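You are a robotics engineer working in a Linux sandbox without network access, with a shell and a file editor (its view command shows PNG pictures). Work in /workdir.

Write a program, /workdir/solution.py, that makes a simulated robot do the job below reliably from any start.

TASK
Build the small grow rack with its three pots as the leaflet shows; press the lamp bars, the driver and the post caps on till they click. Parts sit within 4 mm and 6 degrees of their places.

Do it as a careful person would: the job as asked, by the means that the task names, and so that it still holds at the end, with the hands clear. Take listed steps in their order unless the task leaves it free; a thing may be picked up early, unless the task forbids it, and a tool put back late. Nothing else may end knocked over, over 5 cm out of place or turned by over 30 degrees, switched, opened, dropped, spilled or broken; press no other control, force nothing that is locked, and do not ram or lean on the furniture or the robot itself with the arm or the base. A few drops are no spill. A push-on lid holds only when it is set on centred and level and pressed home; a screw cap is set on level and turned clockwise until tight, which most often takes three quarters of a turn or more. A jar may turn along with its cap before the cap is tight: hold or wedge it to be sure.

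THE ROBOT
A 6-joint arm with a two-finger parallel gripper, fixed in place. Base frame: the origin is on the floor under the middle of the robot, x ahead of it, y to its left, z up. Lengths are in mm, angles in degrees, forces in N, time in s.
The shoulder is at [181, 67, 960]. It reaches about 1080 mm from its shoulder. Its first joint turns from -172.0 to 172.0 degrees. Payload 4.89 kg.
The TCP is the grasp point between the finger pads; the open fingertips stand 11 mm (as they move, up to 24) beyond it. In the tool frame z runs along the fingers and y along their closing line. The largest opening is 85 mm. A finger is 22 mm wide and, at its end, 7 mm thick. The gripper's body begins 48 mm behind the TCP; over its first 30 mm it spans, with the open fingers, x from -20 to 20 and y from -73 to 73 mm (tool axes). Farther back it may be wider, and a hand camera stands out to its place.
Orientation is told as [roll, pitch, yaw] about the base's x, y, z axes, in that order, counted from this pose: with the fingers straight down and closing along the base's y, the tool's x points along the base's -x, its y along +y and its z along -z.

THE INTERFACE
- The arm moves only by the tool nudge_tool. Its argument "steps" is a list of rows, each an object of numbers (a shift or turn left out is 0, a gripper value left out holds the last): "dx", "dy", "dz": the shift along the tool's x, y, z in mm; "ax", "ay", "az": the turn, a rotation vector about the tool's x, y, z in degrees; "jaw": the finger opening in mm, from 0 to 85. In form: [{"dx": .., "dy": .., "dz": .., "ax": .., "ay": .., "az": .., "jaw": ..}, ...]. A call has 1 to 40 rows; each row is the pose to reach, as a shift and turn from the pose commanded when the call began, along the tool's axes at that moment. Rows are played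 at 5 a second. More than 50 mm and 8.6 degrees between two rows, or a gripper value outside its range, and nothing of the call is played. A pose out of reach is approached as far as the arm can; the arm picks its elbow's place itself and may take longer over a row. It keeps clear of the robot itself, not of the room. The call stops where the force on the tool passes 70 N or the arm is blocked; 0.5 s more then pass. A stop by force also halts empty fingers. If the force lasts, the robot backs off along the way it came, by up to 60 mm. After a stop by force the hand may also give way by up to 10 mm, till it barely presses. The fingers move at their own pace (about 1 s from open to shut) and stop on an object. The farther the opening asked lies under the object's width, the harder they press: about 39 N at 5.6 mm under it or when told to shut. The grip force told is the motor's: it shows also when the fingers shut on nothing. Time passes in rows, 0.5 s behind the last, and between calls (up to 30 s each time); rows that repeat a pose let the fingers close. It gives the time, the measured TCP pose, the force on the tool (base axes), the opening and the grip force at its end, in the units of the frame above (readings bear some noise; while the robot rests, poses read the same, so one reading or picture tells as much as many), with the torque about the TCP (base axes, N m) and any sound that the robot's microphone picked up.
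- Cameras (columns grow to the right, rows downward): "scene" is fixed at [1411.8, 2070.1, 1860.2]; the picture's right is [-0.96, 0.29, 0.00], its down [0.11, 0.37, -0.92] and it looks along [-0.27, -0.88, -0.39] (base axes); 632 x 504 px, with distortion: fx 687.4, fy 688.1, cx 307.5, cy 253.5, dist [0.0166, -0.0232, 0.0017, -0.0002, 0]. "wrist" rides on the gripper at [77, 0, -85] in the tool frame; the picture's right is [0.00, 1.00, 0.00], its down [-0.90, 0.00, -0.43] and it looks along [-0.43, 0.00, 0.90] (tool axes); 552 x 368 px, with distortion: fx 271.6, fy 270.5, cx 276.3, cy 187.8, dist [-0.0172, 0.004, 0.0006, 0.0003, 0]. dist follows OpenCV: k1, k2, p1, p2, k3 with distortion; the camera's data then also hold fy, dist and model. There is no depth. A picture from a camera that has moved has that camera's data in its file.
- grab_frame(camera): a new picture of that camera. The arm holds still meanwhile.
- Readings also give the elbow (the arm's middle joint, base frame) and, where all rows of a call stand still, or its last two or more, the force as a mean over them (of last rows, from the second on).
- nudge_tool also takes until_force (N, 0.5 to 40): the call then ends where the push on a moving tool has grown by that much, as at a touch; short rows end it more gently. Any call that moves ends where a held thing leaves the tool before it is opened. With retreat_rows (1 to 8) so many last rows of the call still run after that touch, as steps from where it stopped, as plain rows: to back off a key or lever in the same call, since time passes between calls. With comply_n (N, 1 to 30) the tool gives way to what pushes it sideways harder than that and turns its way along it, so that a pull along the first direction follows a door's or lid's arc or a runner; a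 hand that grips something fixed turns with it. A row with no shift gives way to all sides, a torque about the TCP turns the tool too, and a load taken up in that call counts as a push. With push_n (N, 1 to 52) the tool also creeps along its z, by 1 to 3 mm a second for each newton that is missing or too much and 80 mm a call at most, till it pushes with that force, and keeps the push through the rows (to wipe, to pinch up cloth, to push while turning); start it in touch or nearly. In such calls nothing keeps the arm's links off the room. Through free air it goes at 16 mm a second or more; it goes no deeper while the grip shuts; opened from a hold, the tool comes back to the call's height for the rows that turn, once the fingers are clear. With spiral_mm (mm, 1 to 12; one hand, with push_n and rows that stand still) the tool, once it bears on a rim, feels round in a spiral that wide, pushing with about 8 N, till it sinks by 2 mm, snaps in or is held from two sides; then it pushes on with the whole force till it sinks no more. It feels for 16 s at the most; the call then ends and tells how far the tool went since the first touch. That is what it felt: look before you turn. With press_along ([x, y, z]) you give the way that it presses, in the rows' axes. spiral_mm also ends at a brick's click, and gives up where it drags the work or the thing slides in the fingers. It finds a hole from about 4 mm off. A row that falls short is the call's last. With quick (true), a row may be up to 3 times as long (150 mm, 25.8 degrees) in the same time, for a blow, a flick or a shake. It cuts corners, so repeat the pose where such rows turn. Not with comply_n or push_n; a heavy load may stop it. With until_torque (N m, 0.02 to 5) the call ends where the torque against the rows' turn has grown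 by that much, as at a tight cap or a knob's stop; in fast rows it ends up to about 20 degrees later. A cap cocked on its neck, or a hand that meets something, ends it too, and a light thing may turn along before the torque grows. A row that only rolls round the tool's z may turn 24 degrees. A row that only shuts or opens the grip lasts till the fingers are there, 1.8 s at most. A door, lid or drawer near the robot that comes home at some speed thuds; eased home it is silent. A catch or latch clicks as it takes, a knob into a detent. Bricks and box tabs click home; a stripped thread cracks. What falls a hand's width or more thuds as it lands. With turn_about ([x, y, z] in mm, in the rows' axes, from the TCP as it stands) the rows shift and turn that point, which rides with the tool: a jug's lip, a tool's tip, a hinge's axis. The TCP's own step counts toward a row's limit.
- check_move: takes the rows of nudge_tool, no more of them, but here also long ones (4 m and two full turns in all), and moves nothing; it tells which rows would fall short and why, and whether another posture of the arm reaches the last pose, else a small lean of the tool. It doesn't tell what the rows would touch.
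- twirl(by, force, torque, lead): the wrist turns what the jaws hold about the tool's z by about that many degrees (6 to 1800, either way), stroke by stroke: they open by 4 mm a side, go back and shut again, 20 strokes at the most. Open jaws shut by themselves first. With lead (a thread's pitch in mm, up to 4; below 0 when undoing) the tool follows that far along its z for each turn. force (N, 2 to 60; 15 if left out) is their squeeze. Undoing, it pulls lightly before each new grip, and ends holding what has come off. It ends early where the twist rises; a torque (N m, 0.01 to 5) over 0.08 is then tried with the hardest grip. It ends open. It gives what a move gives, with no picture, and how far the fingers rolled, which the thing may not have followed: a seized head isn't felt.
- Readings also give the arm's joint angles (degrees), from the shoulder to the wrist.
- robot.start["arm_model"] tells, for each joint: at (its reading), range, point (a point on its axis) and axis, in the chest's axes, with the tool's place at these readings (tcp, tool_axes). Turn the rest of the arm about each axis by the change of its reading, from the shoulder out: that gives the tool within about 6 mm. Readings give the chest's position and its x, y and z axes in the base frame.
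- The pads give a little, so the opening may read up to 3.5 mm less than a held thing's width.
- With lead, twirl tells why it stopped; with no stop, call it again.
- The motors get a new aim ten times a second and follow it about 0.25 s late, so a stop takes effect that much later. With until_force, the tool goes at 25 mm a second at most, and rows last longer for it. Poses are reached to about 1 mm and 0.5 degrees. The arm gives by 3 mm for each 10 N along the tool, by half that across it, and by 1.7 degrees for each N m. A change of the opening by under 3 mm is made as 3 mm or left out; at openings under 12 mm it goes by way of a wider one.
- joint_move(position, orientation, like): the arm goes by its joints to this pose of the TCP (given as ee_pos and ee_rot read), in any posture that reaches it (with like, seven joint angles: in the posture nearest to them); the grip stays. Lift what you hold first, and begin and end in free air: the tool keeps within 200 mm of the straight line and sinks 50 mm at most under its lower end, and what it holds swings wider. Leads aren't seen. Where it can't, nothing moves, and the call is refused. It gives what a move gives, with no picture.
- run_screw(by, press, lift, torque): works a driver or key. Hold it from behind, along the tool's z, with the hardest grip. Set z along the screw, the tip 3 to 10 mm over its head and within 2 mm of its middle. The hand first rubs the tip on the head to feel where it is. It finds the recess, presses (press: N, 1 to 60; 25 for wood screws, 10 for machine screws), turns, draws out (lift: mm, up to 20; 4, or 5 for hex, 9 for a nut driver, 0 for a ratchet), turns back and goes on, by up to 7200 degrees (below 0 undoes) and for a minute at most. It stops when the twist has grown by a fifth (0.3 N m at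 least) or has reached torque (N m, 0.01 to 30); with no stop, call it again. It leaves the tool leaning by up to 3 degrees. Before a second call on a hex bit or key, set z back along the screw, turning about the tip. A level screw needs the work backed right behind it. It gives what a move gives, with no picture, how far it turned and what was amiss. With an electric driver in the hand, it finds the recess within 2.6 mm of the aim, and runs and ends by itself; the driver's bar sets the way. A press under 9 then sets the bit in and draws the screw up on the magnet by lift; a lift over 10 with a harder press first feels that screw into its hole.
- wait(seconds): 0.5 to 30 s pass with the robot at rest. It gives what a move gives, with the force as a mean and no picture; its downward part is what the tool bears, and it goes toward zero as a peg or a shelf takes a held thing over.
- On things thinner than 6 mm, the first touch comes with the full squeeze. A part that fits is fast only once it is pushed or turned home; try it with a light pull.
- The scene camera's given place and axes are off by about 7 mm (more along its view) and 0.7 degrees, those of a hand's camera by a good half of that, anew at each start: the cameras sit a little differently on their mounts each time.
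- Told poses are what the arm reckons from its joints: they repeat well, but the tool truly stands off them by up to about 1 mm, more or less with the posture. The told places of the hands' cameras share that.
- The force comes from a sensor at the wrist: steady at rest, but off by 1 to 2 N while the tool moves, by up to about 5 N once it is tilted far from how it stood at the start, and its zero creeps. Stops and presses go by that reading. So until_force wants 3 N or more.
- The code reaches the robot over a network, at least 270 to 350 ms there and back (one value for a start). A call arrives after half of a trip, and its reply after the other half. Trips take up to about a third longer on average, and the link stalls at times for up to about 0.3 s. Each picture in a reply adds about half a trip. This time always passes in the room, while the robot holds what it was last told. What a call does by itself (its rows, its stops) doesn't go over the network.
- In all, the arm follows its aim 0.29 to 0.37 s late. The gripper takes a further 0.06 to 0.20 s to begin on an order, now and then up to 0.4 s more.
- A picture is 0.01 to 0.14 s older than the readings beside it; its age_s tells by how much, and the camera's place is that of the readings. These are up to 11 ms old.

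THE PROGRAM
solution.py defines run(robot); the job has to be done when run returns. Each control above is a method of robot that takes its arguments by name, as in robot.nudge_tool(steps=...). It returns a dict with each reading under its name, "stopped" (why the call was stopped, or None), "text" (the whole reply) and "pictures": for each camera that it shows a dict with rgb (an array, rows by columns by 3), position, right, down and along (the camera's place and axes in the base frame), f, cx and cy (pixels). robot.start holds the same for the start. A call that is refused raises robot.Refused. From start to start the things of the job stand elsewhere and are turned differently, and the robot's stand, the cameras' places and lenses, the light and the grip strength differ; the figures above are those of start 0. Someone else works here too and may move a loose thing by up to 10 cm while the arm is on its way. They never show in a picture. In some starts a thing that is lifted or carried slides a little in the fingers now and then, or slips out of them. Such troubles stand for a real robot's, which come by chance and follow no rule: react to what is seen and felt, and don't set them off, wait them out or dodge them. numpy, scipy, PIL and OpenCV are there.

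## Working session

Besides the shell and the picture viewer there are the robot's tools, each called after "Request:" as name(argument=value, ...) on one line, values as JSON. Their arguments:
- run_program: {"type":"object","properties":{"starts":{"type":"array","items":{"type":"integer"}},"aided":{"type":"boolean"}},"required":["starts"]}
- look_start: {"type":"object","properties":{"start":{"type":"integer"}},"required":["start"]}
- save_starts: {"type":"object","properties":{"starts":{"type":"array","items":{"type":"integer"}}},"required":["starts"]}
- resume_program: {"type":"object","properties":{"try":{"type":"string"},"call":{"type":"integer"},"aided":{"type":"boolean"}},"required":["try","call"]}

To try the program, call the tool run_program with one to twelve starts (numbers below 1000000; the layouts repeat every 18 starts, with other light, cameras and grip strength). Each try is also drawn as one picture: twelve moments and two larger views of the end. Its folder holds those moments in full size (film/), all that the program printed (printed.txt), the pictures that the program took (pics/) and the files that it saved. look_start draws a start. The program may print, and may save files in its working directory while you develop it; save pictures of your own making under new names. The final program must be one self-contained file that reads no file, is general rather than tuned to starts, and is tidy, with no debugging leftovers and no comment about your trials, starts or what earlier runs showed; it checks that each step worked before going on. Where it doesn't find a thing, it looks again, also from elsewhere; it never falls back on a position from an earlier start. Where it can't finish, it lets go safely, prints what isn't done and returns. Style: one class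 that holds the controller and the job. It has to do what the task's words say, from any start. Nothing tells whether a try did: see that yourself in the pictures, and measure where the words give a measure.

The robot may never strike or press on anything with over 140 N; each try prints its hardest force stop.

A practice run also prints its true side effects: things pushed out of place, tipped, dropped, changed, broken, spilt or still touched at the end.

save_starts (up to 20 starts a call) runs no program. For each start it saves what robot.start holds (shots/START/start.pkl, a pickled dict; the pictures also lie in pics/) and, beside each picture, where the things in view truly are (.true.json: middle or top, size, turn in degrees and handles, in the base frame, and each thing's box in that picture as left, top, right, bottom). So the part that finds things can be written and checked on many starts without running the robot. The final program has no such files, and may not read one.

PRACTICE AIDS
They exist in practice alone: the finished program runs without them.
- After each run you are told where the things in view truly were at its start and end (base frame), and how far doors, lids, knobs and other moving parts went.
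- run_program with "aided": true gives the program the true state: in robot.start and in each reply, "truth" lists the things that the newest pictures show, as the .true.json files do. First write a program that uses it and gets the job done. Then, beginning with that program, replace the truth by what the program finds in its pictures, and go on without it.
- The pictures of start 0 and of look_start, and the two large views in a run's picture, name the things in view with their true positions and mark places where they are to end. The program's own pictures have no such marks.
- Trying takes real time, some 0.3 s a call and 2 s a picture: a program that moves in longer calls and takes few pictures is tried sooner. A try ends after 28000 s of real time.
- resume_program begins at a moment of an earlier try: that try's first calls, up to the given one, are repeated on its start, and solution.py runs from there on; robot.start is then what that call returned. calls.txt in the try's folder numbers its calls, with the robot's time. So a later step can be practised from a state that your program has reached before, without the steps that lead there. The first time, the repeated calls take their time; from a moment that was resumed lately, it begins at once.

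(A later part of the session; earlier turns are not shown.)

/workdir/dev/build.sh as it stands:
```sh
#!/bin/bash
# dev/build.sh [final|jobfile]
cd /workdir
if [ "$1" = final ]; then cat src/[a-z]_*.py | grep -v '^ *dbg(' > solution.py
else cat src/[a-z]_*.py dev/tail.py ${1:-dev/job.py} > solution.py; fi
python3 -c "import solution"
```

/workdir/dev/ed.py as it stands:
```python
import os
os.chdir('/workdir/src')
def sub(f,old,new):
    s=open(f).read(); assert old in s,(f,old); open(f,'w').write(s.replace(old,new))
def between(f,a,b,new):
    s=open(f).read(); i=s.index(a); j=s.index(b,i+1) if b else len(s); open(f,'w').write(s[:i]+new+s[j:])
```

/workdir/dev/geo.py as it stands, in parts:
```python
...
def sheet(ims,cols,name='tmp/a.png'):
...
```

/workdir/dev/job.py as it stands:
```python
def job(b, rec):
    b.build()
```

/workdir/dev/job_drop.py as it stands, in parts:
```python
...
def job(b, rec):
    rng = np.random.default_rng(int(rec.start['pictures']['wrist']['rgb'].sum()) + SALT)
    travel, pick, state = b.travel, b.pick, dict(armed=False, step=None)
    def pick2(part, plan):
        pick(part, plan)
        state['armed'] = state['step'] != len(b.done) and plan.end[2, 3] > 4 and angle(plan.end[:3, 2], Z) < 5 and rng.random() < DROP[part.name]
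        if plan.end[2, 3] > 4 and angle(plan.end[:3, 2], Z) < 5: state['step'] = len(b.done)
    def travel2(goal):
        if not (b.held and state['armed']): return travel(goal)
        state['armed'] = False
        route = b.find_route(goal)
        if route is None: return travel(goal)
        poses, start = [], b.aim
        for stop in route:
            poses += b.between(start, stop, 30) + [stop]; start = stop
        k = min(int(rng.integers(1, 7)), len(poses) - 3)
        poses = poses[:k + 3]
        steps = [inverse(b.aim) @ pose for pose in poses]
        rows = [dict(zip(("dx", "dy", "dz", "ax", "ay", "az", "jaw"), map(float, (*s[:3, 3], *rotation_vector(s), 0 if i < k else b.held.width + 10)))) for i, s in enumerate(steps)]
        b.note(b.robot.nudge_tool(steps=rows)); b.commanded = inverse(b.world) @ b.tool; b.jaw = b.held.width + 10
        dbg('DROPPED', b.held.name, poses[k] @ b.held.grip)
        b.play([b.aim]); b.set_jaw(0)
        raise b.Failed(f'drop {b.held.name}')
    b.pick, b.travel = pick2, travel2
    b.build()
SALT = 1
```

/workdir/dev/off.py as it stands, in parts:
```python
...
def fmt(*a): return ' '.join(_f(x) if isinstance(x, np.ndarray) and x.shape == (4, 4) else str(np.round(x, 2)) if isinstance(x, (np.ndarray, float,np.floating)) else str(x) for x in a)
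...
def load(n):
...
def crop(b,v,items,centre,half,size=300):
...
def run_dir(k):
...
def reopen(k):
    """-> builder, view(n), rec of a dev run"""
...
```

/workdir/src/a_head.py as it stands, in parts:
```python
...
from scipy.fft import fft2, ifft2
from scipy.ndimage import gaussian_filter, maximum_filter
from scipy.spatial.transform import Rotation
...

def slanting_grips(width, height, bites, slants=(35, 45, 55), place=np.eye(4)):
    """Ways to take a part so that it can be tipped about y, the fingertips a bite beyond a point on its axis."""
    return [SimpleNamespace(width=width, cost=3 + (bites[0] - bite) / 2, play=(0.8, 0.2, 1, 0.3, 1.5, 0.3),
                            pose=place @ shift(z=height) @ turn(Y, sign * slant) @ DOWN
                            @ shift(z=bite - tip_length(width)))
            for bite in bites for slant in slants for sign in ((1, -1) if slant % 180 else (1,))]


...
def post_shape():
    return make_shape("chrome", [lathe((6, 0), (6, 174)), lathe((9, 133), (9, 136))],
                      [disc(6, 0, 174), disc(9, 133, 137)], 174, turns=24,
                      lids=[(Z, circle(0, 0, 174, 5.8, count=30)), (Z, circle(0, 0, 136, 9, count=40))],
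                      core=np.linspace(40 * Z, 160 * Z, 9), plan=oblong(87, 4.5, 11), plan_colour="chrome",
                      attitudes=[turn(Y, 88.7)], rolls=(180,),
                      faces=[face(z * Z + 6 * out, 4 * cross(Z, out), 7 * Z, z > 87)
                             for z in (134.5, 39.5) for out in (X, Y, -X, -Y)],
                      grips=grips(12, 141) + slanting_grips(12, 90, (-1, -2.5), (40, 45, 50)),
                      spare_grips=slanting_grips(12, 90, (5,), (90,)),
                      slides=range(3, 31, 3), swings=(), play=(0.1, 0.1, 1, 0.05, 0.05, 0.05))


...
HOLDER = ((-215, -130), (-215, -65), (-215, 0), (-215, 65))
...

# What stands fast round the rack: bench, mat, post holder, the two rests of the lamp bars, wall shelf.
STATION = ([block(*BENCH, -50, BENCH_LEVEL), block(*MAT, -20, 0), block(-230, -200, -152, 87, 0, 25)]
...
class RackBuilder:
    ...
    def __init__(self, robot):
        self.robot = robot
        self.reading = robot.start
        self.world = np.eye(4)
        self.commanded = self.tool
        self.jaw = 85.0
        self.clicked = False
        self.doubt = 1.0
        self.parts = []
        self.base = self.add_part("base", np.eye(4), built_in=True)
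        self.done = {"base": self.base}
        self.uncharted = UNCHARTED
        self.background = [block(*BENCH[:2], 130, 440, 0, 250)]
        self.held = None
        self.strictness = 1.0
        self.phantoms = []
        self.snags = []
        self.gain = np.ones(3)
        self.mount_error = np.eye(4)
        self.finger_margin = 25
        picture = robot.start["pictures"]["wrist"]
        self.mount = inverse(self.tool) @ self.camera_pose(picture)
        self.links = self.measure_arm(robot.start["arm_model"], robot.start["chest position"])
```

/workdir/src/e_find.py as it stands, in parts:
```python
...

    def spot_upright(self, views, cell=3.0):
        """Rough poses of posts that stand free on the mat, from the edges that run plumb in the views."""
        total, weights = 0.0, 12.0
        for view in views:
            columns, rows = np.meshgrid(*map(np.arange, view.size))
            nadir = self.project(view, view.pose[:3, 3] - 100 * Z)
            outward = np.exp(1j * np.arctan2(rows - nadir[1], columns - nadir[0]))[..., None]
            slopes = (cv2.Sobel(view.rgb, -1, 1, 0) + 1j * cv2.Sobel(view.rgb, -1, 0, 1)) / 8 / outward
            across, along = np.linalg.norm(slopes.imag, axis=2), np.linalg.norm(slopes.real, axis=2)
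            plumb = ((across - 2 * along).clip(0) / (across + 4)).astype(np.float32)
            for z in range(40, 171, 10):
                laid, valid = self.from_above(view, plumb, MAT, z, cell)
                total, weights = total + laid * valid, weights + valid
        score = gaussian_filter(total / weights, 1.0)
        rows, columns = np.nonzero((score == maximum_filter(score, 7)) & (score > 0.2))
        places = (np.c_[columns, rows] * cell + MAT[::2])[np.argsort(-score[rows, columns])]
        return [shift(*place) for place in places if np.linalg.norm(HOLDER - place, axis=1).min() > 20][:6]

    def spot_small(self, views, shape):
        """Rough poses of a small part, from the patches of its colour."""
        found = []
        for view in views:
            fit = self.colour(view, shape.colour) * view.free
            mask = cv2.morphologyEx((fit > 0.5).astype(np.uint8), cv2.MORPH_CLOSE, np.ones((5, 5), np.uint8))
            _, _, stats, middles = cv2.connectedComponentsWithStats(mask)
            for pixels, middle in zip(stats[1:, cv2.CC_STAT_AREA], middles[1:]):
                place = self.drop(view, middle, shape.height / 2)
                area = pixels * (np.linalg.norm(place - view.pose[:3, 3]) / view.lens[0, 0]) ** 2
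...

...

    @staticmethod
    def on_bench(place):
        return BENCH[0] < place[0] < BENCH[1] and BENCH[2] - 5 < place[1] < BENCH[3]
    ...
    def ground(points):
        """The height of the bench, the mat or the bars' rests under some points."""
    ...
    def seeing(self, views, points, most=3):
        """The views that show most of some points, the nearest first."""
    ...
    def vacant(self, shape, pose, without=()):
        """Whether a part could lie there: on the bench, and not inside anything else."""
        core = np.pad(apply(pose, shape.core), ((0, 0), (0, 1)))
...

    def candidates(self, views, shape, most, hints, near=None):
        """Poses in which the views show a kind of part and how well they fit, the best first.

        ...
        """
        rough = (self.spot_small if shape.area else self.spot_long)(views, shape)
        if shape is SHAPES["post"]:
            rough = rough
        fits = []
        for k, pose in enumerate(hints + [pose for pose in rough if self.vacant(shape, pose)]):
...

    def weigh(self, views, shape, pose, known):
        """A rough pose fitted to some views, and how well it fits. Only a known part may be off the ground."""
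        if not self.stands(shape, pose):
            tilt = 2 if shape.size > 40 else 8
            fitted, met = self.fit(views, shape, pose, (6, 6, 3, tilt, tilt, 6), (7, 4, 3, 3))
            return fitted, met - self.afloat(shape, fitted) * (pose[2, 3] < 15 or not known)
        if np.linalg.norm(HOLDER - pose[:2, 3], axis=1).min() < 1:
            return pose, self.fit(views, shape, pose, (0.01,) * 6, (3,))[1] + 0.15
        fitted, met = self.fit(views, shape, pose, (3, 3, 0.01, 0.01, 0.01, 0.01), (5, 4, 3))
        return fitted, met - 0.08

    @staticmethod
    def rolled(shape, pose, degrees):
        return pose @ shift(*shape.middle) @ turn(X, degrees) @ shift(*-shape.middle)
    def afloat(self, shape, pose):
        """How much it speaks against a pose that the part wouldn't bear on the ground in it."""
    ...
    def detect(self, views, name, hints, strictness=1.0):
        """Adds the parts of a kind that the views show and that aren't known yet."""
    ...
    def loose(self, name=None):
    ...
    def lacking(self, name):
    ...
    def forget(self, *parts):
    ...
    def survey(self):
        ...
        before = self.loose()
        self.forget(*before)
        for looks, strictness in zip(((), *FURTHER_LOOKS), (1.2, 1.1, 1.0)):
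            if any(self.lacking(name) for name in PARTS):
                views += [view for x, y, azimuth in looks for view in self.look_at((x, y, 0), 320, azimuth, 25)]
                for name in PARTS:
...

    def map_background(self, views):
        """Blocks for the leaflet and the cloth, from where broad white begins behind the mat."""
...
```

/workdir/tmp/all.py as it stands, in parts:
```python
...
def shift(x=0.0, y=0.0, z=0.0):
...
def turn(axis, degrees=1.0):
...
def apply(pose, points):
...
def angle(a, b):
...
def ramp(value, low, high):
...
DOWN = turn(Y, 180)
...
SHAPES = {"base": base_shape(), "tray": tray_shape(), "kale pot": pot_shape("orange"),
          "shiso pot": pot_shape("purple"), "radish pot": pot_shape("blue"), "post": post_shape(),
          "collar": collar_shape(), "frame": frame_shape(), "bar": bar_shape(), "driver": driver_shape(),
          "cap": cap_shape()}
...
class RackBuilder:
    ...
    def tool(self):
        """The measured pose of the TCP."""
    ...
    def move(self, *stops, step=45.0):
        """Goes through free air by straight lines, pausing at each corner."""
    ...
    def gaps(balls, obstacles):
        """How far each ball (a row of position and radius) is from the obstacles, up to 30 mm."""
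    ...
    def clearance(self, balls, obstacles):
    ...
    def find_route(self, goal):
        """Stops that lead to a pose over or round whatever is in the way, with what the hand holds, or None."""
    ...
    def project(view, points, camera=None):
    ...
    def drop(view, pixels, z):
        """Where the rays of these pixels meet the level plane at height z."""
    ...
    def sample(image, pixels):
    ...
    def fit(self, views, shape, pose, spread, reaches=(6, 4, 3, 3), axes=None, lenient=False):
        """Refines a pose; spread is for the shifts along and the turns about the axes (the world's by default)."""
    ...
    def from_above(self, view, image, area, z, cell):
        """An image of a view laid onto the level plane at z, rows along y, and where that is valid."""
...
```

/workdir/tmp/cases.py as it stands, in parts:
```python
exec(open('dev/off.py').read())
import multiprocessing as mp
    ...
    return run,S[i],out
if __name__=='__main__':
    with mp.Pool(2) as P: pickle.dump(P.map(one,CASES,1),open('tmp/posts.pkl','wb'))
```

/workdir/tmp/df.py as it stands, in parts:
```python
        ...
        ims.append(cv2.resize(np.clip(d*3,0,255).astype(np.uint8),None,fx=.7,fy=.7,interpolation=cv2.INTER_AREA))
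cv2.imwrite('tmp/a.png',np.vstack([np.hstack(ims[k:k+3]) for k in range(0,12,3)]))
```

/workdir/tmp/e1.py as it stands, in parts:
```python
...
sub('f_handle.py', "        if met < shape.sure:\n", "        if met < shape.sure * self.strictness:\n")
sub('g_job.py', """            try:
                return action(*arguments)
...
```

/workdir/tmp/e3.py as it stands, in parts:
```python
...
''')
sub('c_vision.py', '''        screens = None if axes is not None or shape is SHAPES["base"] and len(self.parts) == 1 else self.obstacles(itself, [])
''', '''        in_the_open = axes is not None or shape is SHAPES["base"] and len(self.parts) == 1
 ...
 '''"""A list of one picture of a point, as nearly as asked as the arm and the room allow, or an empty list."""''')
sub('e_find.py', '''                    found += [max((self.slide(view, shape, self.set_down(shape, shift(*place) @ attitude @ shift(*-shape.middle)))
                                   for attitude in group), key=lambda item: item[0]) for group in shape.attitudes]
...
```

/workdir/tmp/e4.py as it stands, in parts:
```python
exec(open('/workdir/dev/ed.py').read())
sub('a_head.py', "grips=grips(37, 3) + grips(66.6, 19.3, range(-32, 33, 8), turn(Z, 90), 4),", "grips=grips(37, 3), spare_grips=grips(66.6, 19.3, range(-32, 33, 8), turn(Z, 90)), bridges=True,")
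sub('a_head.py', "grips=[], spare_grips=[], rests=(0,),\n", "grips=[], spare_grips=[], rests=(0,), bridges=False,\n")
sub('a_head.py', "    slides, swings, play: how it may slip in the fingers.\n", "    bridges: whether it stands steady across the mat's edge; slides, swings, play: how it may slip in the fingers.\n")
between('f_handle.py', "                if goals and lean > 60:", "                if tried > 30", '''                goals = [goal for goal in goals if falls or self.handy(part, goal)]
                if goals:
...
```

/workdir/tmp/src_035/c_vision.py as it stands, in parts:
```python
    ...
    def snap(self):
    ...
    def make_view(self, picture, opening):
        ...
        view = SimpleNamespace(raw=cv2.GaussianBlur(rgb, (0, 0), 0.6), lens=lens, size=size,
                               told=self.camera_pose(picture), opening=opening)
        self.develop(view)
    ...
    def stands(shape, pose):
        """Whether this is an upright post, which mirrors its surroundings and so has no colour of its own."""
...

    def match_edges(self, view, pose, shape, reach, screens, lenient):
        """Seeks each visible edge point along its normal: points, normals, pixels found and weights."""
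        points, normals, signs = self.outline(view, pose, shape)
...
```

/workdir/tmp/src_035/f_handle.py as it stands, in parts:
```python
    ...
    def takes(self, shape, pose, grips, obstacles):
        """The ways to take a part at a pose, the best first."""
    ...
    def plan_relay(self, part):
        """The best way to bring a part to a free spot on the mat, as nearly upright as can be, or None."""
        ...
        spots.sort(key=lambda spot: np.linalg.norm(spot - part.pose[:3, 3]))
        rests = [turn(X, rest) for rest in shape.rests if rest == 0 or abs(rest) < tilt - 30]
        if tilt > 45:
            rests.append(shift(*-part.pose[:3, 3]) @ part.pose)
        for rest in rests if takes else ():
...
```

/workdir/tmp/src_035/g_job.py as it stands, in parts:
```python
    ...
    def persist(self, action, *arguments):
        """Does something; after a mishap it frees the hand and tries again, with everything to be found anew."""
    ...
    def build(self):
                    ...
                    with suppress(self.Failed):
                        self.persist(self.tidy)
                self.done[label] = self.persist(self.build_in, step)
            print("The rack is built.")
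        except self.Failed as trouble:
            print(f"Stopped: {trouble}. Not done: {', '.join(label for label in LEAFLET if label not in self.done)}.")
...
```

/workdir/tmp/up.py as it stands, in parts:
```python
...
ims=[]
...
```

```bash
cd /workdir; cat > tmp/rod.py <<'EOF'
exec(open('dev/off.py').read())
from scipy.ndimage import map_coordinates
import multiprocessing as mp
sh=SHAPES['post']
def fresh(self, view, earlier):
    def edges(view):
        shades = np.log(view.rgb + 25)
        return np.linalg.norm(np.dstack([cv2.Sobel(shades, -1, 1, 0), cv2.Sobel(shades, -1, 0, 1)]), axis=2)
    pixels = self.project(earlier, self.drop(view, np.dstack(np.meshgrid(*map(np.arange, view.size))), 10))
    old = self.sample(cv2.dilate(edges(earlier), np.ones((3, 3), np.uint8)), pixels)
    return cv2.morphologyEx(ramp(edges(view) - K * old, LO, HI).astype(np.float32), cv2.MORPH_CLOSE, np.ones((5, 5), np.uint8))
K,LO,HI=1.2,0.2,0.6
AREA=(-400,300,-262,240)
def spot(self, views, masks, cell=4.0):
    levels = np.arange(-4, 178, cell)
    total, weights = 0, 1.0
    for view, mask in zip(views, masks):
        laid, valid = np.array([self.from_above(view, mask, AREA, z, cell) for z in levels]).swapaxes(0, 1)
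        total, weights = total + laid * valid, weights + valid
    score = (total / weights).T
    corner = np.array([AREA[0], AREA[2], levels[0]])
    seeds = np.array(np.unravel_index(np.argsort(-score, None)[:2500], score.shape)).T
    turns = [turn(Z, yaw) @ turn(Y, tilt) for yaw in range(0, 180, 3) for tilt in range(62, 119, 4)] + [np.eye(4)]
    best = np.array([map_coordinates(score, (seeds + np.linspace(-84, 84, 22)[:, None, None] / cell * way[:3, 2]).T, order=0).mean(1) for way in turns])
    out=[]
    for k in np.argsort(-best.max(0)):
        pose = shift(*corner + cell * seeds[k]) @ turns[best[:, k].argmax()] @ shift(z=-87)
        if all(np.linalg.norm(apply(pose, sh.core[[0,4,8]])[:,None]-apply(o,np.linspace(-20*Z,194*Z,30)),axis=2).min(1).mean()>12 for _,o in out) and self.vacant(sh,pose):
            out.append((best[:,k].max(),pose))
        if len(out)>5: break
    return out
def one(s):
    run=f'038_start{s}'; b,view,R=reopen(run); data=pickle.load(open(run_dir(run)+'/posts.pkl','rb')); o=''; keep=[]
    for j in (0,len(data)-1):
        pairs,truth=data[j]
        ref=[view(a) for a,_ in pairs]; vs=[view(c) for _,c in pairs]
        t0=time.time(); masks=[fresh(b,v,e) for v,e in zip(vs,ref)]; c=spot(b,vs,masks)
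        tr=[(apply(b.world,t['centre']),t['tilt']) for t in truth if t['tilt']>10 or abs(t['centre'][2]-835)<3 and abs(apply(b.world,t['centre'])[0]+215)>3]
        o+=f'{s}.{j} n{len(vs)} {time.time()-t0:.1f}s true {[t[0].round().astype(int).tolist() for t in tr]}: '
        for sc,p in c[:len(tr)+2]:
            m=apply(p,sh.middle); e=min([np.linalg.norm(m-t[0]) for t in tr]+[999])
            f,met=b.fit(b.seeing(vs,apply(p,sh.core),4),sh,p,(4,4,4,3,3,3),(6,4,3),lenient=True); e2=min([np.linalg.norm(apply(f,sh.middle)-t[0]) for t in tr]+[999])
            o+=f'[{sc:.2f} e{e:.0f} m{met:.2f} e{e2:.0f}] '
        o+='\n'
    return o,np.hstack([cv2.resize(np.maximum(vs[k].rgb[:,:,::-1]*.6,masks[k][...,None]*[0,0,255]).astype(np.uint8),None,fx=.75,fy=.75,interpolation=cv2.INTER_AREA) for k in (0,1,2,4)])
if __name__=='__main__':
    with mp.Pool(2) as P: r=P.map(one,(21,22,24,28,33,35),1)
    print(''.join(x[0] for x in r)); cv2.imwrite('tmp/a.png',np.vstack([x[1] for x in r[:3]]))
EOF
export OMP_NUM_THREADS=1 OPENBLAS_NUM_THREADS=1; time python3 tmp/rod.py
```

```text
21.0 n6 1.6s true [[52, 100, 8]]: [0.78 e10 m0.71 e3] [0.71 e12 m0.71 e3] [0.56 e20 m0.47 e13] 
21.2 n6 1.7s true [[-89, -100, 8], [-98, 83, 24], [52, 100, 8]]: [0.82 e5 m0.82 e2] [0.79 e9 m0.69 e3] [0.78 e4 m0.61 e2] [0.72 e12 m0.82 e2] [0.63 e17 m0.55 e4] 
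22.0 n6 1.6s true [[-102, 97, 22]]: [0.78 e6 m0.68 e5] [0.70 e15 m0.46 e10] [0.61 e25 m0.56 e19] 
22.1 n6 1.7s true [[-108, -129, 12], [-102, 97, 22]]: [0.78 e6 m0.68 e5] [0.70 e24 m0.55 e13] [0.61 e25 m0.51 e17] [0.56 e41 m0.49 e43] 
24.0 n6 1.6s true [[-104, -170, 8]]: [0.74 e4 m0.71 e3] [0.58 e81 m0.24 e82] [0.56 e28 m0.59 e30] 
24.2 n6 1.6s true [[-97, -103, 8], [-106, -172, 8], [-123, 85, 18]]: [0.83 e3 m0.71 e2] [0.81 e10 m0.78 e3] [0.79 e9 m0.78 e4] [0.71 e32 m0.61 e35] [0.70 e16 m0.68 e13] 
28.0 n6 1.6s true [[-95, 85, 23]]: [0.77 e10 m0.56 e2] [0.66 e16 m0.53 e5] [0.58 e25 m0.43 e24] 
28.1 n6 1.7s true [[-79, -118, 13], [-95, 85, 23]]: [0.77 e5 m0.62 e1] [0.69 e6 m0.54 e9] [0.69 e8 m0.67 e1] [0.63 e15 m0.51 e11] 
33.0 n6 1.6s true [[-18, 148, 0]]: [0.77 e3 m0.69 e3] [0.62 e22 m0.59 e13] [0.58 e17 m0.64 e6] 
33.2 n6 1.7s true [[-102, -117, 8], [-103, 78, 27], [-17, 149, 0]]: [0.84 e5 m0.79 e1] [0.81 e9 m0.80 e1] [0.75 e4 m0.66 e4] [0.75 e17 m0.57 e15] [0.64 e15 m0.61 e5] 
35.0 n6 1.6s true [[-39, 171, 0]]: [0.79 e5 m0.62 e3] [0.72 e14 m0.59 e7] [0.66 e22 m0.56 e20] 
35.2 n6 1.6s true [[-90, -106, 8], [-139, 143, 0], [-39, 169, 0]]: [0.85 e6 m0.76 e1] [0.82 e46 m0.53 e46] [0.79 e49 m0.47 e49] [0.77 e12 m0.75 e0] [0.77 e38 m0.47 e36] 

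real	0m12.314s
user	0m23.032s
sys	0m0.897s
```

View /workdir/tmp/a.png

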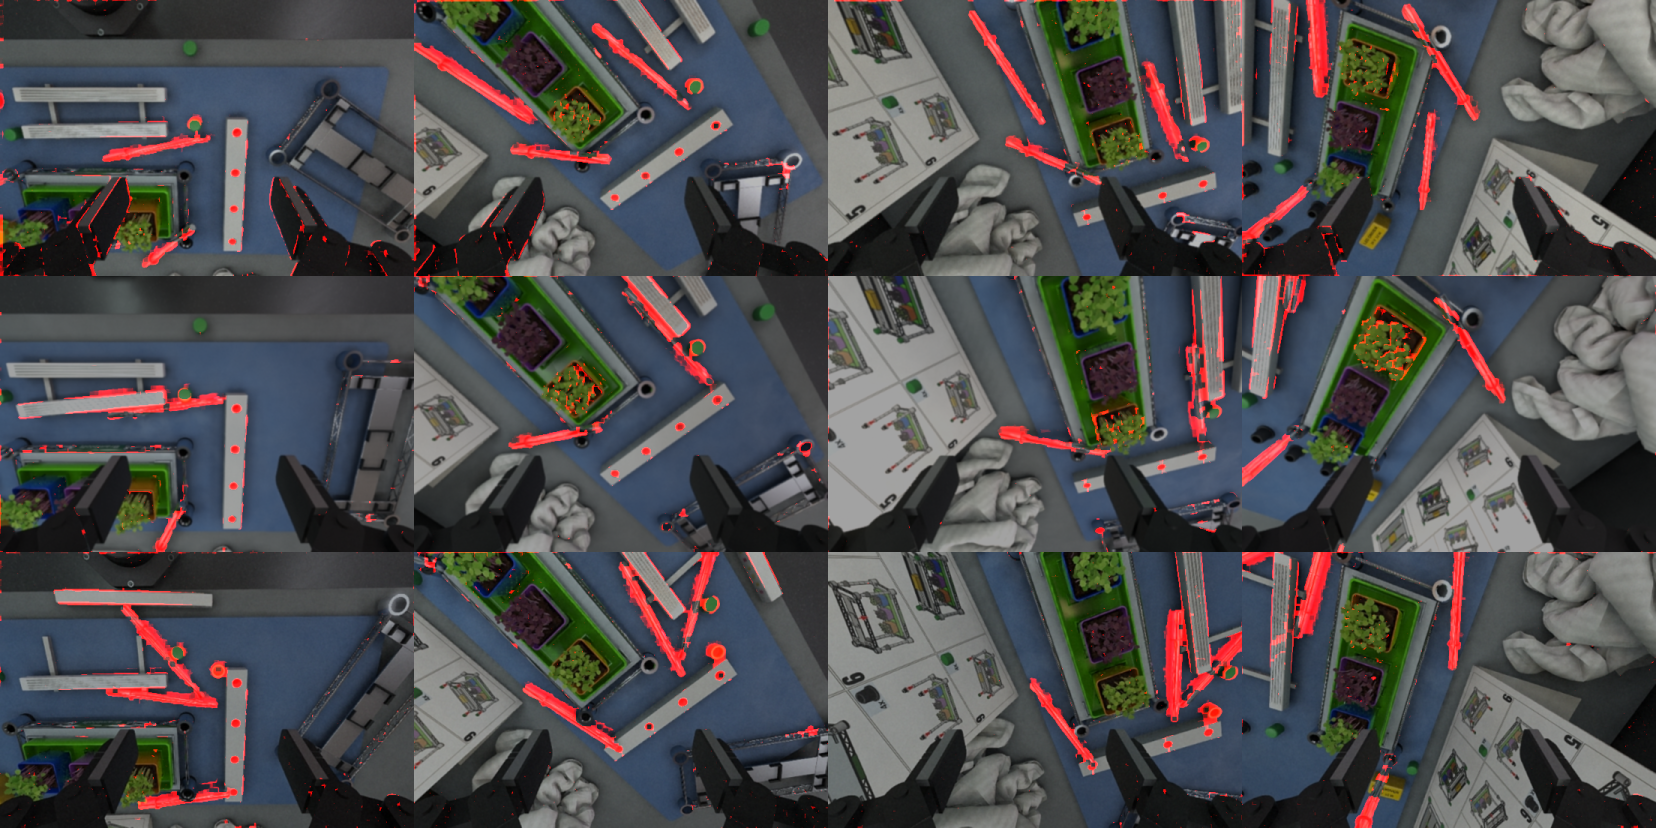

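```bash
cd /workdir; python3 - <<'EOF'
exec(open('dev/off.py').read())
for s in (21,35):
    run=f'038_start{s}'; b,view,R=reopen(run); data=pickle.load(open(run_dir(run)+'/posts.pkl','rb'))
    print(data[0][0]); print([fmt(view(a).tool@DOWN) for a,_ in data[0][0]])
EOF
grep -A12 "CHECK radish" runs/038_start21/log.txt | cut -c1-100; grep -B2 -A3 "GRIP post" runs/038_start21/log.txt | head -5| cut -c1-150
```

```text
[(133, 158), (135, 160), (137, 162), (139, 164), (141, 166), (143, 168)]
['[-170.6 -134.4 221.7|-0.1 10.3 90.1]', '[-117.1 -28.3 218.5|-0.2 5.6 140.1]', '[-18.9 94.3 218.1|0.1 5.6 160.1]', '[39.3 -114.1 220.8|-0.3 10.3 89.8]', '[-40.2 104.7 218.7|0.1 5.4 20.0]', '[-200.9 35.8 214.3|-0.1 0.4 60.0]']
[(140, 165), (142, 167), (144, 169), (146, 171), (148, 173), (150, 175)]
['[-170.8 -136.3 221.1|-0.1 10.6 90.1]', '[-115.6 -29.2 218.6|0.2 5.6 139.8]', '[-16.8 94.8 218.5|-0.1 5.7 159.8]', '[39.3 -115.4 221.6|0.2 10.4 90.0]', '[-43.2 105.0 218.4|0.1 5.4 20.1]', '[-202.7 34.9 213.1|0.1 0.5 60.0]']
CHECK radish pot [73.6 -1.4 27.9|0.0 0.0 179.9] [73.7 -1.9 27.7|-0.0 0.0 -180.0] 0.6 [72.7 0.5 27.8|
  #132 t303.0 n11  [-170.8 -135.0 221.9|0.0 10.4 90.1] w 85.2 g 0.0 F [ 0.2  0.6 -0.2]
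  #133 pic
  #134 t306.4 n9  [-116.7 -28.1 218.8|-0.1 5.6 140.1] w 85.2 g 0.1 F [-0.5 -0.8  0.3]
  #135 pic
  #136 t308.9 n5  [-18.9 94.1 218.7|0.2 5.6 160.0] w 85.2 g 0.0 F [-0.1 -0.5  0.4]
  #137 pic
  #138 t312.8 n12  [39.3 -114.4 220.9|-0.2 10.3 89.7] w 85.2 g 0.0 F [-0.4  0.4  0.4]
  #139 pic
  #140 t316.7 n12  [-41.4 104.6 218.5|0.1 5.5 19.9] w 85.2 g 0.1 F [-0.6 -0.7  0.3]
  #141 pic
  #142 t320.0 n8  [-201.4 35.2 214.5|-0.1 0.5 60.0] w 85.2 g 0.1 F [-0.5  0.2  0.3]
  #143 pic
  #152 t343.2 n7  [-215.0 64.9 205.3|0.1 -0.1 90.1] w 12.7 g 32.6 F [ 0.2  0.4 -0.9]
  #153 pic
GRIP post [ 0.   -0.16 -0.25] [ 0.01  0.   -0.  ] [0.89 0.85 0.8  0.69 0.69 0.63 0.59 0.61 0.59 0.45 0.49 0.5 ]
  #154 t347.1 n10  [18.5 62.2 233.0|0.5 -0.1 90.1] w 22.4 g 0.0 F [-0.9  0.1  0.6]
  #155 t348.7 n2  [18.2 62.1 250.1|0.3 -0.1 90.1] w 22.4 g 0.1 F [-0.6 -0.2  0. ]
```

```bash
cd /workdir; python3 - <<'EOF'
exec(open('dev/ed.py').read())
between('e_find.py','    def spot_upright','    def spot_small','''    def spot_fallen(self, views, shape, cell=4.0):
        """Rough poses of posts that have fallen: the rods in space on which the new edges of all views agree."""
        levels, total, weights = np.arange(-4, shape.height, cell), 0.0, 1.0
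        for view in views:
            layers = np.array([self.from_above(view, view.news, WATCHED, z, cell) for z in levels])
            total, weights = total + layers[:, 0] * layers[:, 1], weights + layers[:, 1]
        score, corner = (total / weights).T, np.array([*WATCHED[::2], levels[0]])
        obstacles = self.obstacles(extra=[])
        seeds = np.array(np.unravel_index(np.argsort(-score, None)[:9000], score.shape)).T
        seeds = seeds[self.gaps(np.pad(corner + cell * seeds, ((0, 0), (0, 1))), obstacles) > 3][:2000]
        ways = [np.eye(4)] + [turn(Z, yaw) @ turn(Y, tilt) for yaw in range(0, 180, 4) for tilt in range(34, 147, 4)]
        along = np.linspace(-0.48, 0.48, 22)[:, None, None] * shape.height / cell
        scores = np.array([map_coordinates(score, (seeds + along * way[:3, 2]).T, order=0).mean(1) for way in ways])
        poses, middles = [], []
        for k in np.argsort(-scores.max(0)):
            middle, way = corner + cell * seeds[k], scores[:, k].argmax()
            if scores[way, k] > 0.45 and all(np.linalg.norm(middle - other) > 10 for other in middles):
                middles.append(middle)
                if way or self.clearance(np.array([[*middle[:2], 12, 6]]), obstacles) > 0:
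                    poses.append(shift(*middle) @ ways[way] @ shift(*-shape.middle) if way else shift(*middle[:2]))
        return poses

''')
sub('e_find.py','''        rough = (self.spot_small if shape.area else self.spot_long)(views, shape)
        if shape is SHAPES["post"]:
            rough = rough
''','''        revisited = [view for view in views if view.news is not None]
        if revisited and shape is SHAPES["post"]:
            rough = self.spot_fallen(revisited, shape)
        else:
            rough = (self.spot_small if shape.area else self.spot_long)(views, shape)
''')
between('e_find.py','    def weigh(','    @staticmethod\n    def rolled','''    def weigh(self, views, shape, pose, known):
        """A rough pose fitted to some views, and how well it fits. A post or a known part may be off the ground."""
        if shape is not SHAPES["post"]:
            tilt = 2 if shape.size > 40 else 8
            fitted, met = self.fit(views, shape, pose, (6, 6, 3, tilt, tilt, 6), (7, 4, 3, 3))
            return fitted, met - self.afloat(shape, fitted) * (pose[2, 3] < 15 or not known)
        if not self.stands(shape, pose):
            return self.fit(views, shape, pose, (4, 4, 4, 3, 3, 3), (6, 4, 3))
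        if np.linalg.norm(HOLDER - pose[:2, 3], axis=1).min() > 1:
            return self.fit(views, shape, pose, (3, 3, 0.01, 0.01, 0.01, 0.01), (5, 4, 3))
        return pose, ramp(self.fit(views, shape, pose, (0.01,) * 6, (3,))[1], 0.25, 0.65)

''')
sub('e_find.py','''        self.forget(*before)
''','''        self.forget(*before)
        if self.lacking("post"):
            views += [view for earlier in self.reference for view in self.revisit(earlier)]
''')
sub('e_find.py','''    def map_background(''','''    def revisit(self, earlier):
        """A list of one picture from where an earlier one was taken, with its new edges marked, or an empty list."""
        def edges(view):
            shades = np.log(view.rgb + 25)
            return np.linalg.norm(np.dstack([cv2.Sobel(shades, -1, 1, 0), cv2.Sobel(shades, -1, 0, 1)]), axis=2)

        route = self.find_route(earlier.tool)
        if route is None:
            return []
        self.move(*route)
        view = self.snap()
        pixels = self.project(earlier, self.drop(view, np.dstack(np.meshgrid(*map(np.arange, view.size))), 10))
        growth = edges(view) - 1.2 * self.sample(cv2.dilate(edges(earlier), np.ones((3, 3), np.uint8)), pixels)
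        view.news = cv2.morphologyEx(ramp(growth, 0.2, 0.6), cv2.MORPH_CLOSE, np.ones((5, 5), np.uint8))
        return [view]

    def map_background(''')
sub('c_vision.py','opening=opening)','opening=opening, news=None)')
sub('c_vision.py','''                                   lenient)
''','''                                   lenient or shape.colour == "chrome")
''')
sub('a_head.py','import gaussian_filter, maximum_filter','import gaussian_filter, map_coordinates, maximum_filter')
sub('a_head.py','''        self.phantoms = []
''','''        self.reference = []
        self.phantoms = []
''')
sub('a_head.py','''# What stands fast''','''# The area that a post may fall into, and the looks at it that later pictures are compared with.
WATCHED = (-400, 300, -262, 240)
WATCHING_LOOKS = [((x, y, 0), 330, azimuth, slant) for x, y, azimuth, slant in (
    (-170, -110, 90, 15), (-150, 0, 140, 20), (-60, 110, 160, 20), (40, -90, 90, 15), (0, 120, 20, 20),
    (-170, 90, 60, 25))]

# What stands fast''')
sub('a_head.py','''                      spare_grips=slanting_grips(12, 90, (5,), (90,)),
''','''                      spare_grips=[grip for z in (90, 65, 115, 38, 155, 12)
                                   for grip in slanting_grips(12, z, (5, 2.5), (90, 70, 110), cost=abs(z - 90) / 40)],
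                      rests=(88.7,),
''')
sub('a_head.py','slants=(35, 45, 55), place=np.eye(4)):','slants=(35, 45, 55), place=np.eye(4), cost=0.0):')
sub('a_head.py','cost=3 + (bites[0] - bite) / 2,','cost=cost + 3 + (bites[0] - bite) / 2,')
sub('f_handle.py','''        rests = [turn(X, rest) for rest in shape.rests if rest == 0 or abs(rest) < tilt - 30]
        if tilt > 45:
''','''        rests = [turn(X, rest) for rest in shape.rests if rest == shape.rests[0] or abs(rest) < tilt - 30]
        if tilt > 45 and part.name != "post":
''')
sub('g_job.py','''                        self.persist(self.tidy)
''','''                        self.persist(self.tidy)
                if label == "post 1":
                    self.reference = self.persist(self.look, WATCHING_LOOKS)
''')
EOF
awk 'length>120{print FILENAME": "FNR}' src/*.py
cat > tmp/rod2.py <<'EOF'
exec(open('dev/off.py').read())
import multiprocessing as mp
sh=SHAPES['post']
def one(s):
    run=f'038_start{s}'; b,view,R=reopen(run); data=pickle.load(open(run_dir(run)+'/posts.pkl','rb')); o=''; keep=[]
    b.find_route=lambda p:[]; b.move=lambda *a:None
    for j in (0,len(data)-1):
        pairs,truth=data[j]; vs=[]
        for a,c in pairs:
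            e=view(a); b.snap=lambda: view(c); vs+=b.revisit(e)
        b.forget(*b.loose('post')); t0=time.time()
        b.detect(vs,'post',[shift(x,y) for x,y in HOLDER],1.2)
        tr=[apply(b.world,t['centre']) for t in truth]
        o+=f'{s}.{j} {time.time()-t0:.1f}s lack{b.lacking("post")} '
        for p in b.loose('post'):
            m=apply(p.pose,sh.middle); e=min(np.linalg.norm(m-t) for t in tr)
            if abs(m[0]+215)<1 and e<2: continue
            o+=f'{m.round().astype(int).tolist()} e{e:.0f} '
            t0=time.time(); takes=b.takes(sh,p.pose,sh.grips,b.obstacles([p])); plan=b.plan(p,takes,[shift(-135,-62,6)],52)
            if plan: o+=f'direct {plan.total:.0f}; '; continue
            plan=b.plan_relay(p); o+=(f'relay c{plan.total:.0f} z{plan.grip.pose[2,3]:.0f} {apply(plan.end,sh.middle)[:2].round()}' if plan else 'NONE')+f' {time.time()-t0:.0f}s; '
        o+='\n'
    return o
if __name__=='__main__':
    with mp.Pool(2) as P: print(''.join(P.map(one,(21,22,24,28,33,35),1)))
EOF
export OMP_NUM_THREADS=1 OPENBLAS_NUM_THREADS=1; time python3 tmp/rod2.py
```

```text
src/f_handle.py: 43
src/f_handle.py: 82
21.0 2.9s lack0 [54, 102, 4] e5 relay c8 z115 [290.  20.] 3s; 
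21.2 2.9s lack1 [-88, -100, 8] e1 relay c9 z115 [260. -70.] 3s; [53, 101, 5] e3 relay c7 z90 [290.  20.] 3s; 
22.0 2.7s lack0 [-102, 98, 18] e4 relay c8 z90 [-280.  -10.] 1s; 
22.1 2.7s lack1 [-102, 98, 18] e4 relay c9 z90 [-280.  -10.] 1s; 
24.0 2.7s lack0 [-215, -130, 87] e2 direct 0; [-105, -171, 8] e1 relay c8 z12 [-310. -130.] 3s; 
24.2 2.9s lack0 [-124, 86, 14] e5 relay c7 z115 [-310. -100.] 3s; [-110, -103, 9] e12 relay c8 z155 [ 230. -100.] 2s; [-82, -203, 5] e40 direct 14; 
28.0 2.5s lack0 [-96, 86, 24] e2 relay c7 z115 [260. -10.] 3s; 
28.1 2.6s lack1 [-96, 86, 23] e1 relay c7 z115 [260. -10.] 3s; 
33.0 3.0s lack1 
33.2 3.0s lack1 [-101, -117, 7] e2 relay c7 z155 [260. -10.] 3s; [-102, 80, 22] e6 relay c6 z115 [260. -10.] 3s; 
35.0 3.2s lack0 [-34, 168, 18] e18 direct 10; 
35.2 3.1s lack2 [-90, -106, 8] e0 relay c7 z38 [ 260. -100.] 3s; 

real	0m37.165s
user	1m10.437s
sys	0m1.287s
```

```bash
cd /workdir; cat > tmp/rod3.py <<'EOF'
exec(open('dev/off.py').read())
sh=SHAPES['post']; ims=[]
for s,j in ((33,0),(35,0),(24,2),(21,0)):
    run=f'038_start{s}'; b,view,R=reopen(run); data=pickle.load(open(run_dir(run)+'/posts.pkl','rb'))
    b.find_route=lambda p:[]; b.move=lambda *a:None
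    pairs,truth=data[j]; vs=[]
    for a,c in pairs:
        e=view(a); b.snap=lambda: view(c); vs+=b.revisit(e)
    b.forget(*b.loose('post')); tr=[apply(b.world,t['centre']) for t in truth if t['tilt']>10]
    print(s,[t.round() for t in tr]); 
    for p in b.spot_fallen(vs,sh)[:7]:
        o=f'  {apply(p,sh.middle).round()} t{angle(p[:3,2],Z):.0f} {b.vacant(sh,p)}'
        for most in (3,6):
            f,met=b.fit(b.seeing(vs,apply(p,sh.core),most),sh,p,(4,4,4,3,3,3),(6,4,3)); o+=f' | e{min(np.linalg.norm(apply(f,sh.middle)-t) for t in tr):.0f} m{met:.2f} {b.vacant(sh,f)}'
        print(o)
    if j==0: ims+=[crop(b,vs[k],[],tr[0],110,330) for k in (2,4)]
geo.sheet(ims[:4],4)
EOF
python3 tmp/rod3.py
```

```text
33 [array([-18., 148.,   0.])]
  [-16. 146.   0.] t90 True | e4 m0.64 False | e5 m0.62 False
  [-28. 146.   0.] t90 True | e8 m0.58 False | e9 m0.57 False
  [ -4. 146.   0.] t90 True | e16 m0.61 False | e17 m0.63 False
  [-40. 146.   0.] t90 True | e22 m0.56 False | e22 m0.54 False
  [  8. 146.   0.] t90 True | e24 m0.55 False | e27 m0.54 False
  [-24. 142.  12.] t98 True | e1 m0.64 False | e2 m0.67 False
  [-48. 142.   8.] t98 True | e30 m0.57 False | e28 m0.55 False
35 [array([-39., 171.,   0.])]
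  [-36. 170.   4.] t94 True | e4 m0.63 True | e3 m0.60 True
  [-48. 170.   0.] t90 True | e8 m0.58 True | e5 m0.53 True
  [-60. 170.   0.] t90 True | e22 m0.51 True | e19 m0.51 True
  [-24. 174.   0.] t90 True | e16 m0.54 True | e17 m0.57 True
  [-44. 166.  12.] t86 True | e8 m0.59 True | e8 m0.58 True
  [-32. 166.  16.] t98 True | e18 m0.64 True | e14 m0.58 True
  [-12. 174.   4.] t94 True | e27 m0.48 True | e28 m0.49 True
24 [array([ -97., -103.,    8.]), array([-106., -172.,    8.]), array([-123.,   85.,   18.])]
  [-100. -102.    8.] t98 False | e2 m0.74 True | e2 m0.72 True
  [-124.   86.   24.] t102 True | e3 m0.78 True | e3 m0.76 True
  [ -88. -106.    4.] t86 False | e7 m0.71 True | e9 m0.66 True
  [-140.   82.   24.] t90 True | e18 m0.71 True | e18 m0.70 True
  [-112. -102.    4.] t94 False | e15 m0.73 True | e15 m0.68 True
  [-112.   90.   20.] t102 True | e11 m0.71 True | e11 m0.69 True
  [-132.   78.   32.] t98 True | e10 m0.70 True | e11 m0.69 True
21 [array([ 52., 100.,   8.])]
  [ 52. 102.   8.] t94 True | e5 m0.75 True | e4 m0.73 True
  [ 64. 106.   8.] t94 True | e13 m0.66 True | e12 m0.64 True
  [40. 98. 12.] t94 True | e12 m0.68 True | e13 m0.65 True
  [60. 98. 16.] t94 True | e8 m0.67 True | e8 m0.64 True
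  [ 76. 106.   8.] t94 True | e28 m0.64 True | e25 m0.60 True
  [48. 98. 20.] t90 True | e2 m0.71 True | e2 m0.71 True
  [32. 98.  4.] t94 False | e24 m0.66 True | e24 m0.64 True
```

View /workdir/tmp/a.png

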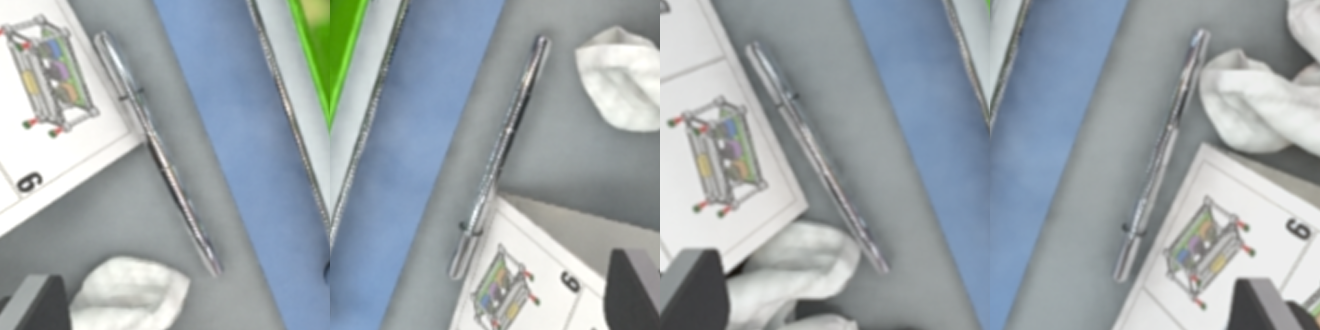

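```bash
cd /workdir; python3 - <<'EOF'
exec(open('dev/ed.py').read())
sub('e_find.py','''            rough = self.spot_fallen(revisited, shape)
''','''            rough = self.spot_fallen(revisited, shape)
            hints, rough = hints + rough[:1], rough[1:]
''')
sub('e_find.py','''            return self.fit(views, shape, pose, (4, 4, 4, 3, 3, 3), (6, 4, 3))
''','''            fitted, met = self.fit(views, shape, pose, (4, 4, 4, 3, 3, 3), (6, 4, 3))
            return fitted, met + (0.04 if known else -0.06)
''')
between('e_find.py','''        """Whether a part could lie there''','    def candidates','''        """Whether a part could lie there: on the bench, and not inside anything else, which a thin post may graze."""
        gaps = np.sort(self.gaps(np.pad(apply(pose, shape.core), ((0, 0), (0, 1))), self.obstacles(without, [])))
        return self.on_bench(apply(pose, shape.middle)) and gaps[3 * (shape is SHAPES["post"])] > 2

''')
EOF
export OMP_NUM_THREADS=1 OPENBLAS_NUM_THREADS=1; time python3 tmp/rod2.py
```

```text
21.0 2.8s lack0 [54, 102, 4] e5 relay c8 z115 [290.  20.] 3s; 
21.2 3.0s lack1 [-88, -100, 7] e2 relay c9 z115 [260. -70.] 3s; [53, 101, 5] e3 relay c7 z90 [290.  20.] 3s; 
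22.0 2.5s lack0 [-102, 98, 18] e4 relay c9 z90 [-280.  -10.] 1s; 
22.1 2.8s lack1 [-102, 98, 18] e4 relay c9 z90 [-280.  -10.] 1s; 
24.0 3.0s lack0 [-215, -130, 87] e2 direct 0; [-105, -171, 7] e2 relay c8 z12 [-310. -130.] 2s; 
24.2 3.2s lack0 [-99, -104, 9] e2 relay c8 z115 [ 230. -100.] 2s; [-124, 86, 14] e5 relay c7 z115 [-310. -100.] 3s; [-106, -173, 8] e1 relay c8 z12 [-310. -130.] 3s; 
28.0 2.8s lack0 [-96, 86, 24] e2 relay c7 z115 [260. -10.] 3s; 
28.1 2.8s lack0 [-96, 86, 23] e1 relay c7 z115 [260. -10.] 3s; [-79, -118, 12] e1 relay c7 z38 [ 260. -100.] 3s; 
33.0 3.1s lack0 [-16, 150, -3] e4 relay c9 z12 [260. -10.] 4s; 
33.2 3.0s lack1 [-101, -117, 7] e2 relay c7 z155 [260. -10.] 3s; [-102, 80, 22] e6 relay c6 z115 [260. -10.] 3s; 
35.0 3.2s lack0 [-40, 171, 4] e4 relay c7 z90 [260. -40.] 4s; 
35.2 3.1s lack2 [-90, -106, 7] e1 relay c9 z155 [ 260. -100.] 3s; 

real	0m44.253s
user	1m24.347s
sys	0m1.150s
```

```bash
cd /workdir; sed -e "s/^DROP = .*/DROP = dict.fromkeys(PARTS, 0.0)/" -e "s/rng.random() < DROP\[part.name\]/len(b.done) == which/" -e "s/^    travel, pick, state/    which = 5 + rng.integers(4)\n    travel, pick, state/" -e "s/rng.integers(1, 7)/rng.integers(3, 7)/" -e "s/^    b.build()/    for label in list(LEAFLET)[9:]: del LEAFLET[label]\n    b.build()/" dev/job_drop.py > dev/job_post1.py; dev/build.sh dev/job_post1.py
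```

```text
(no output)
```

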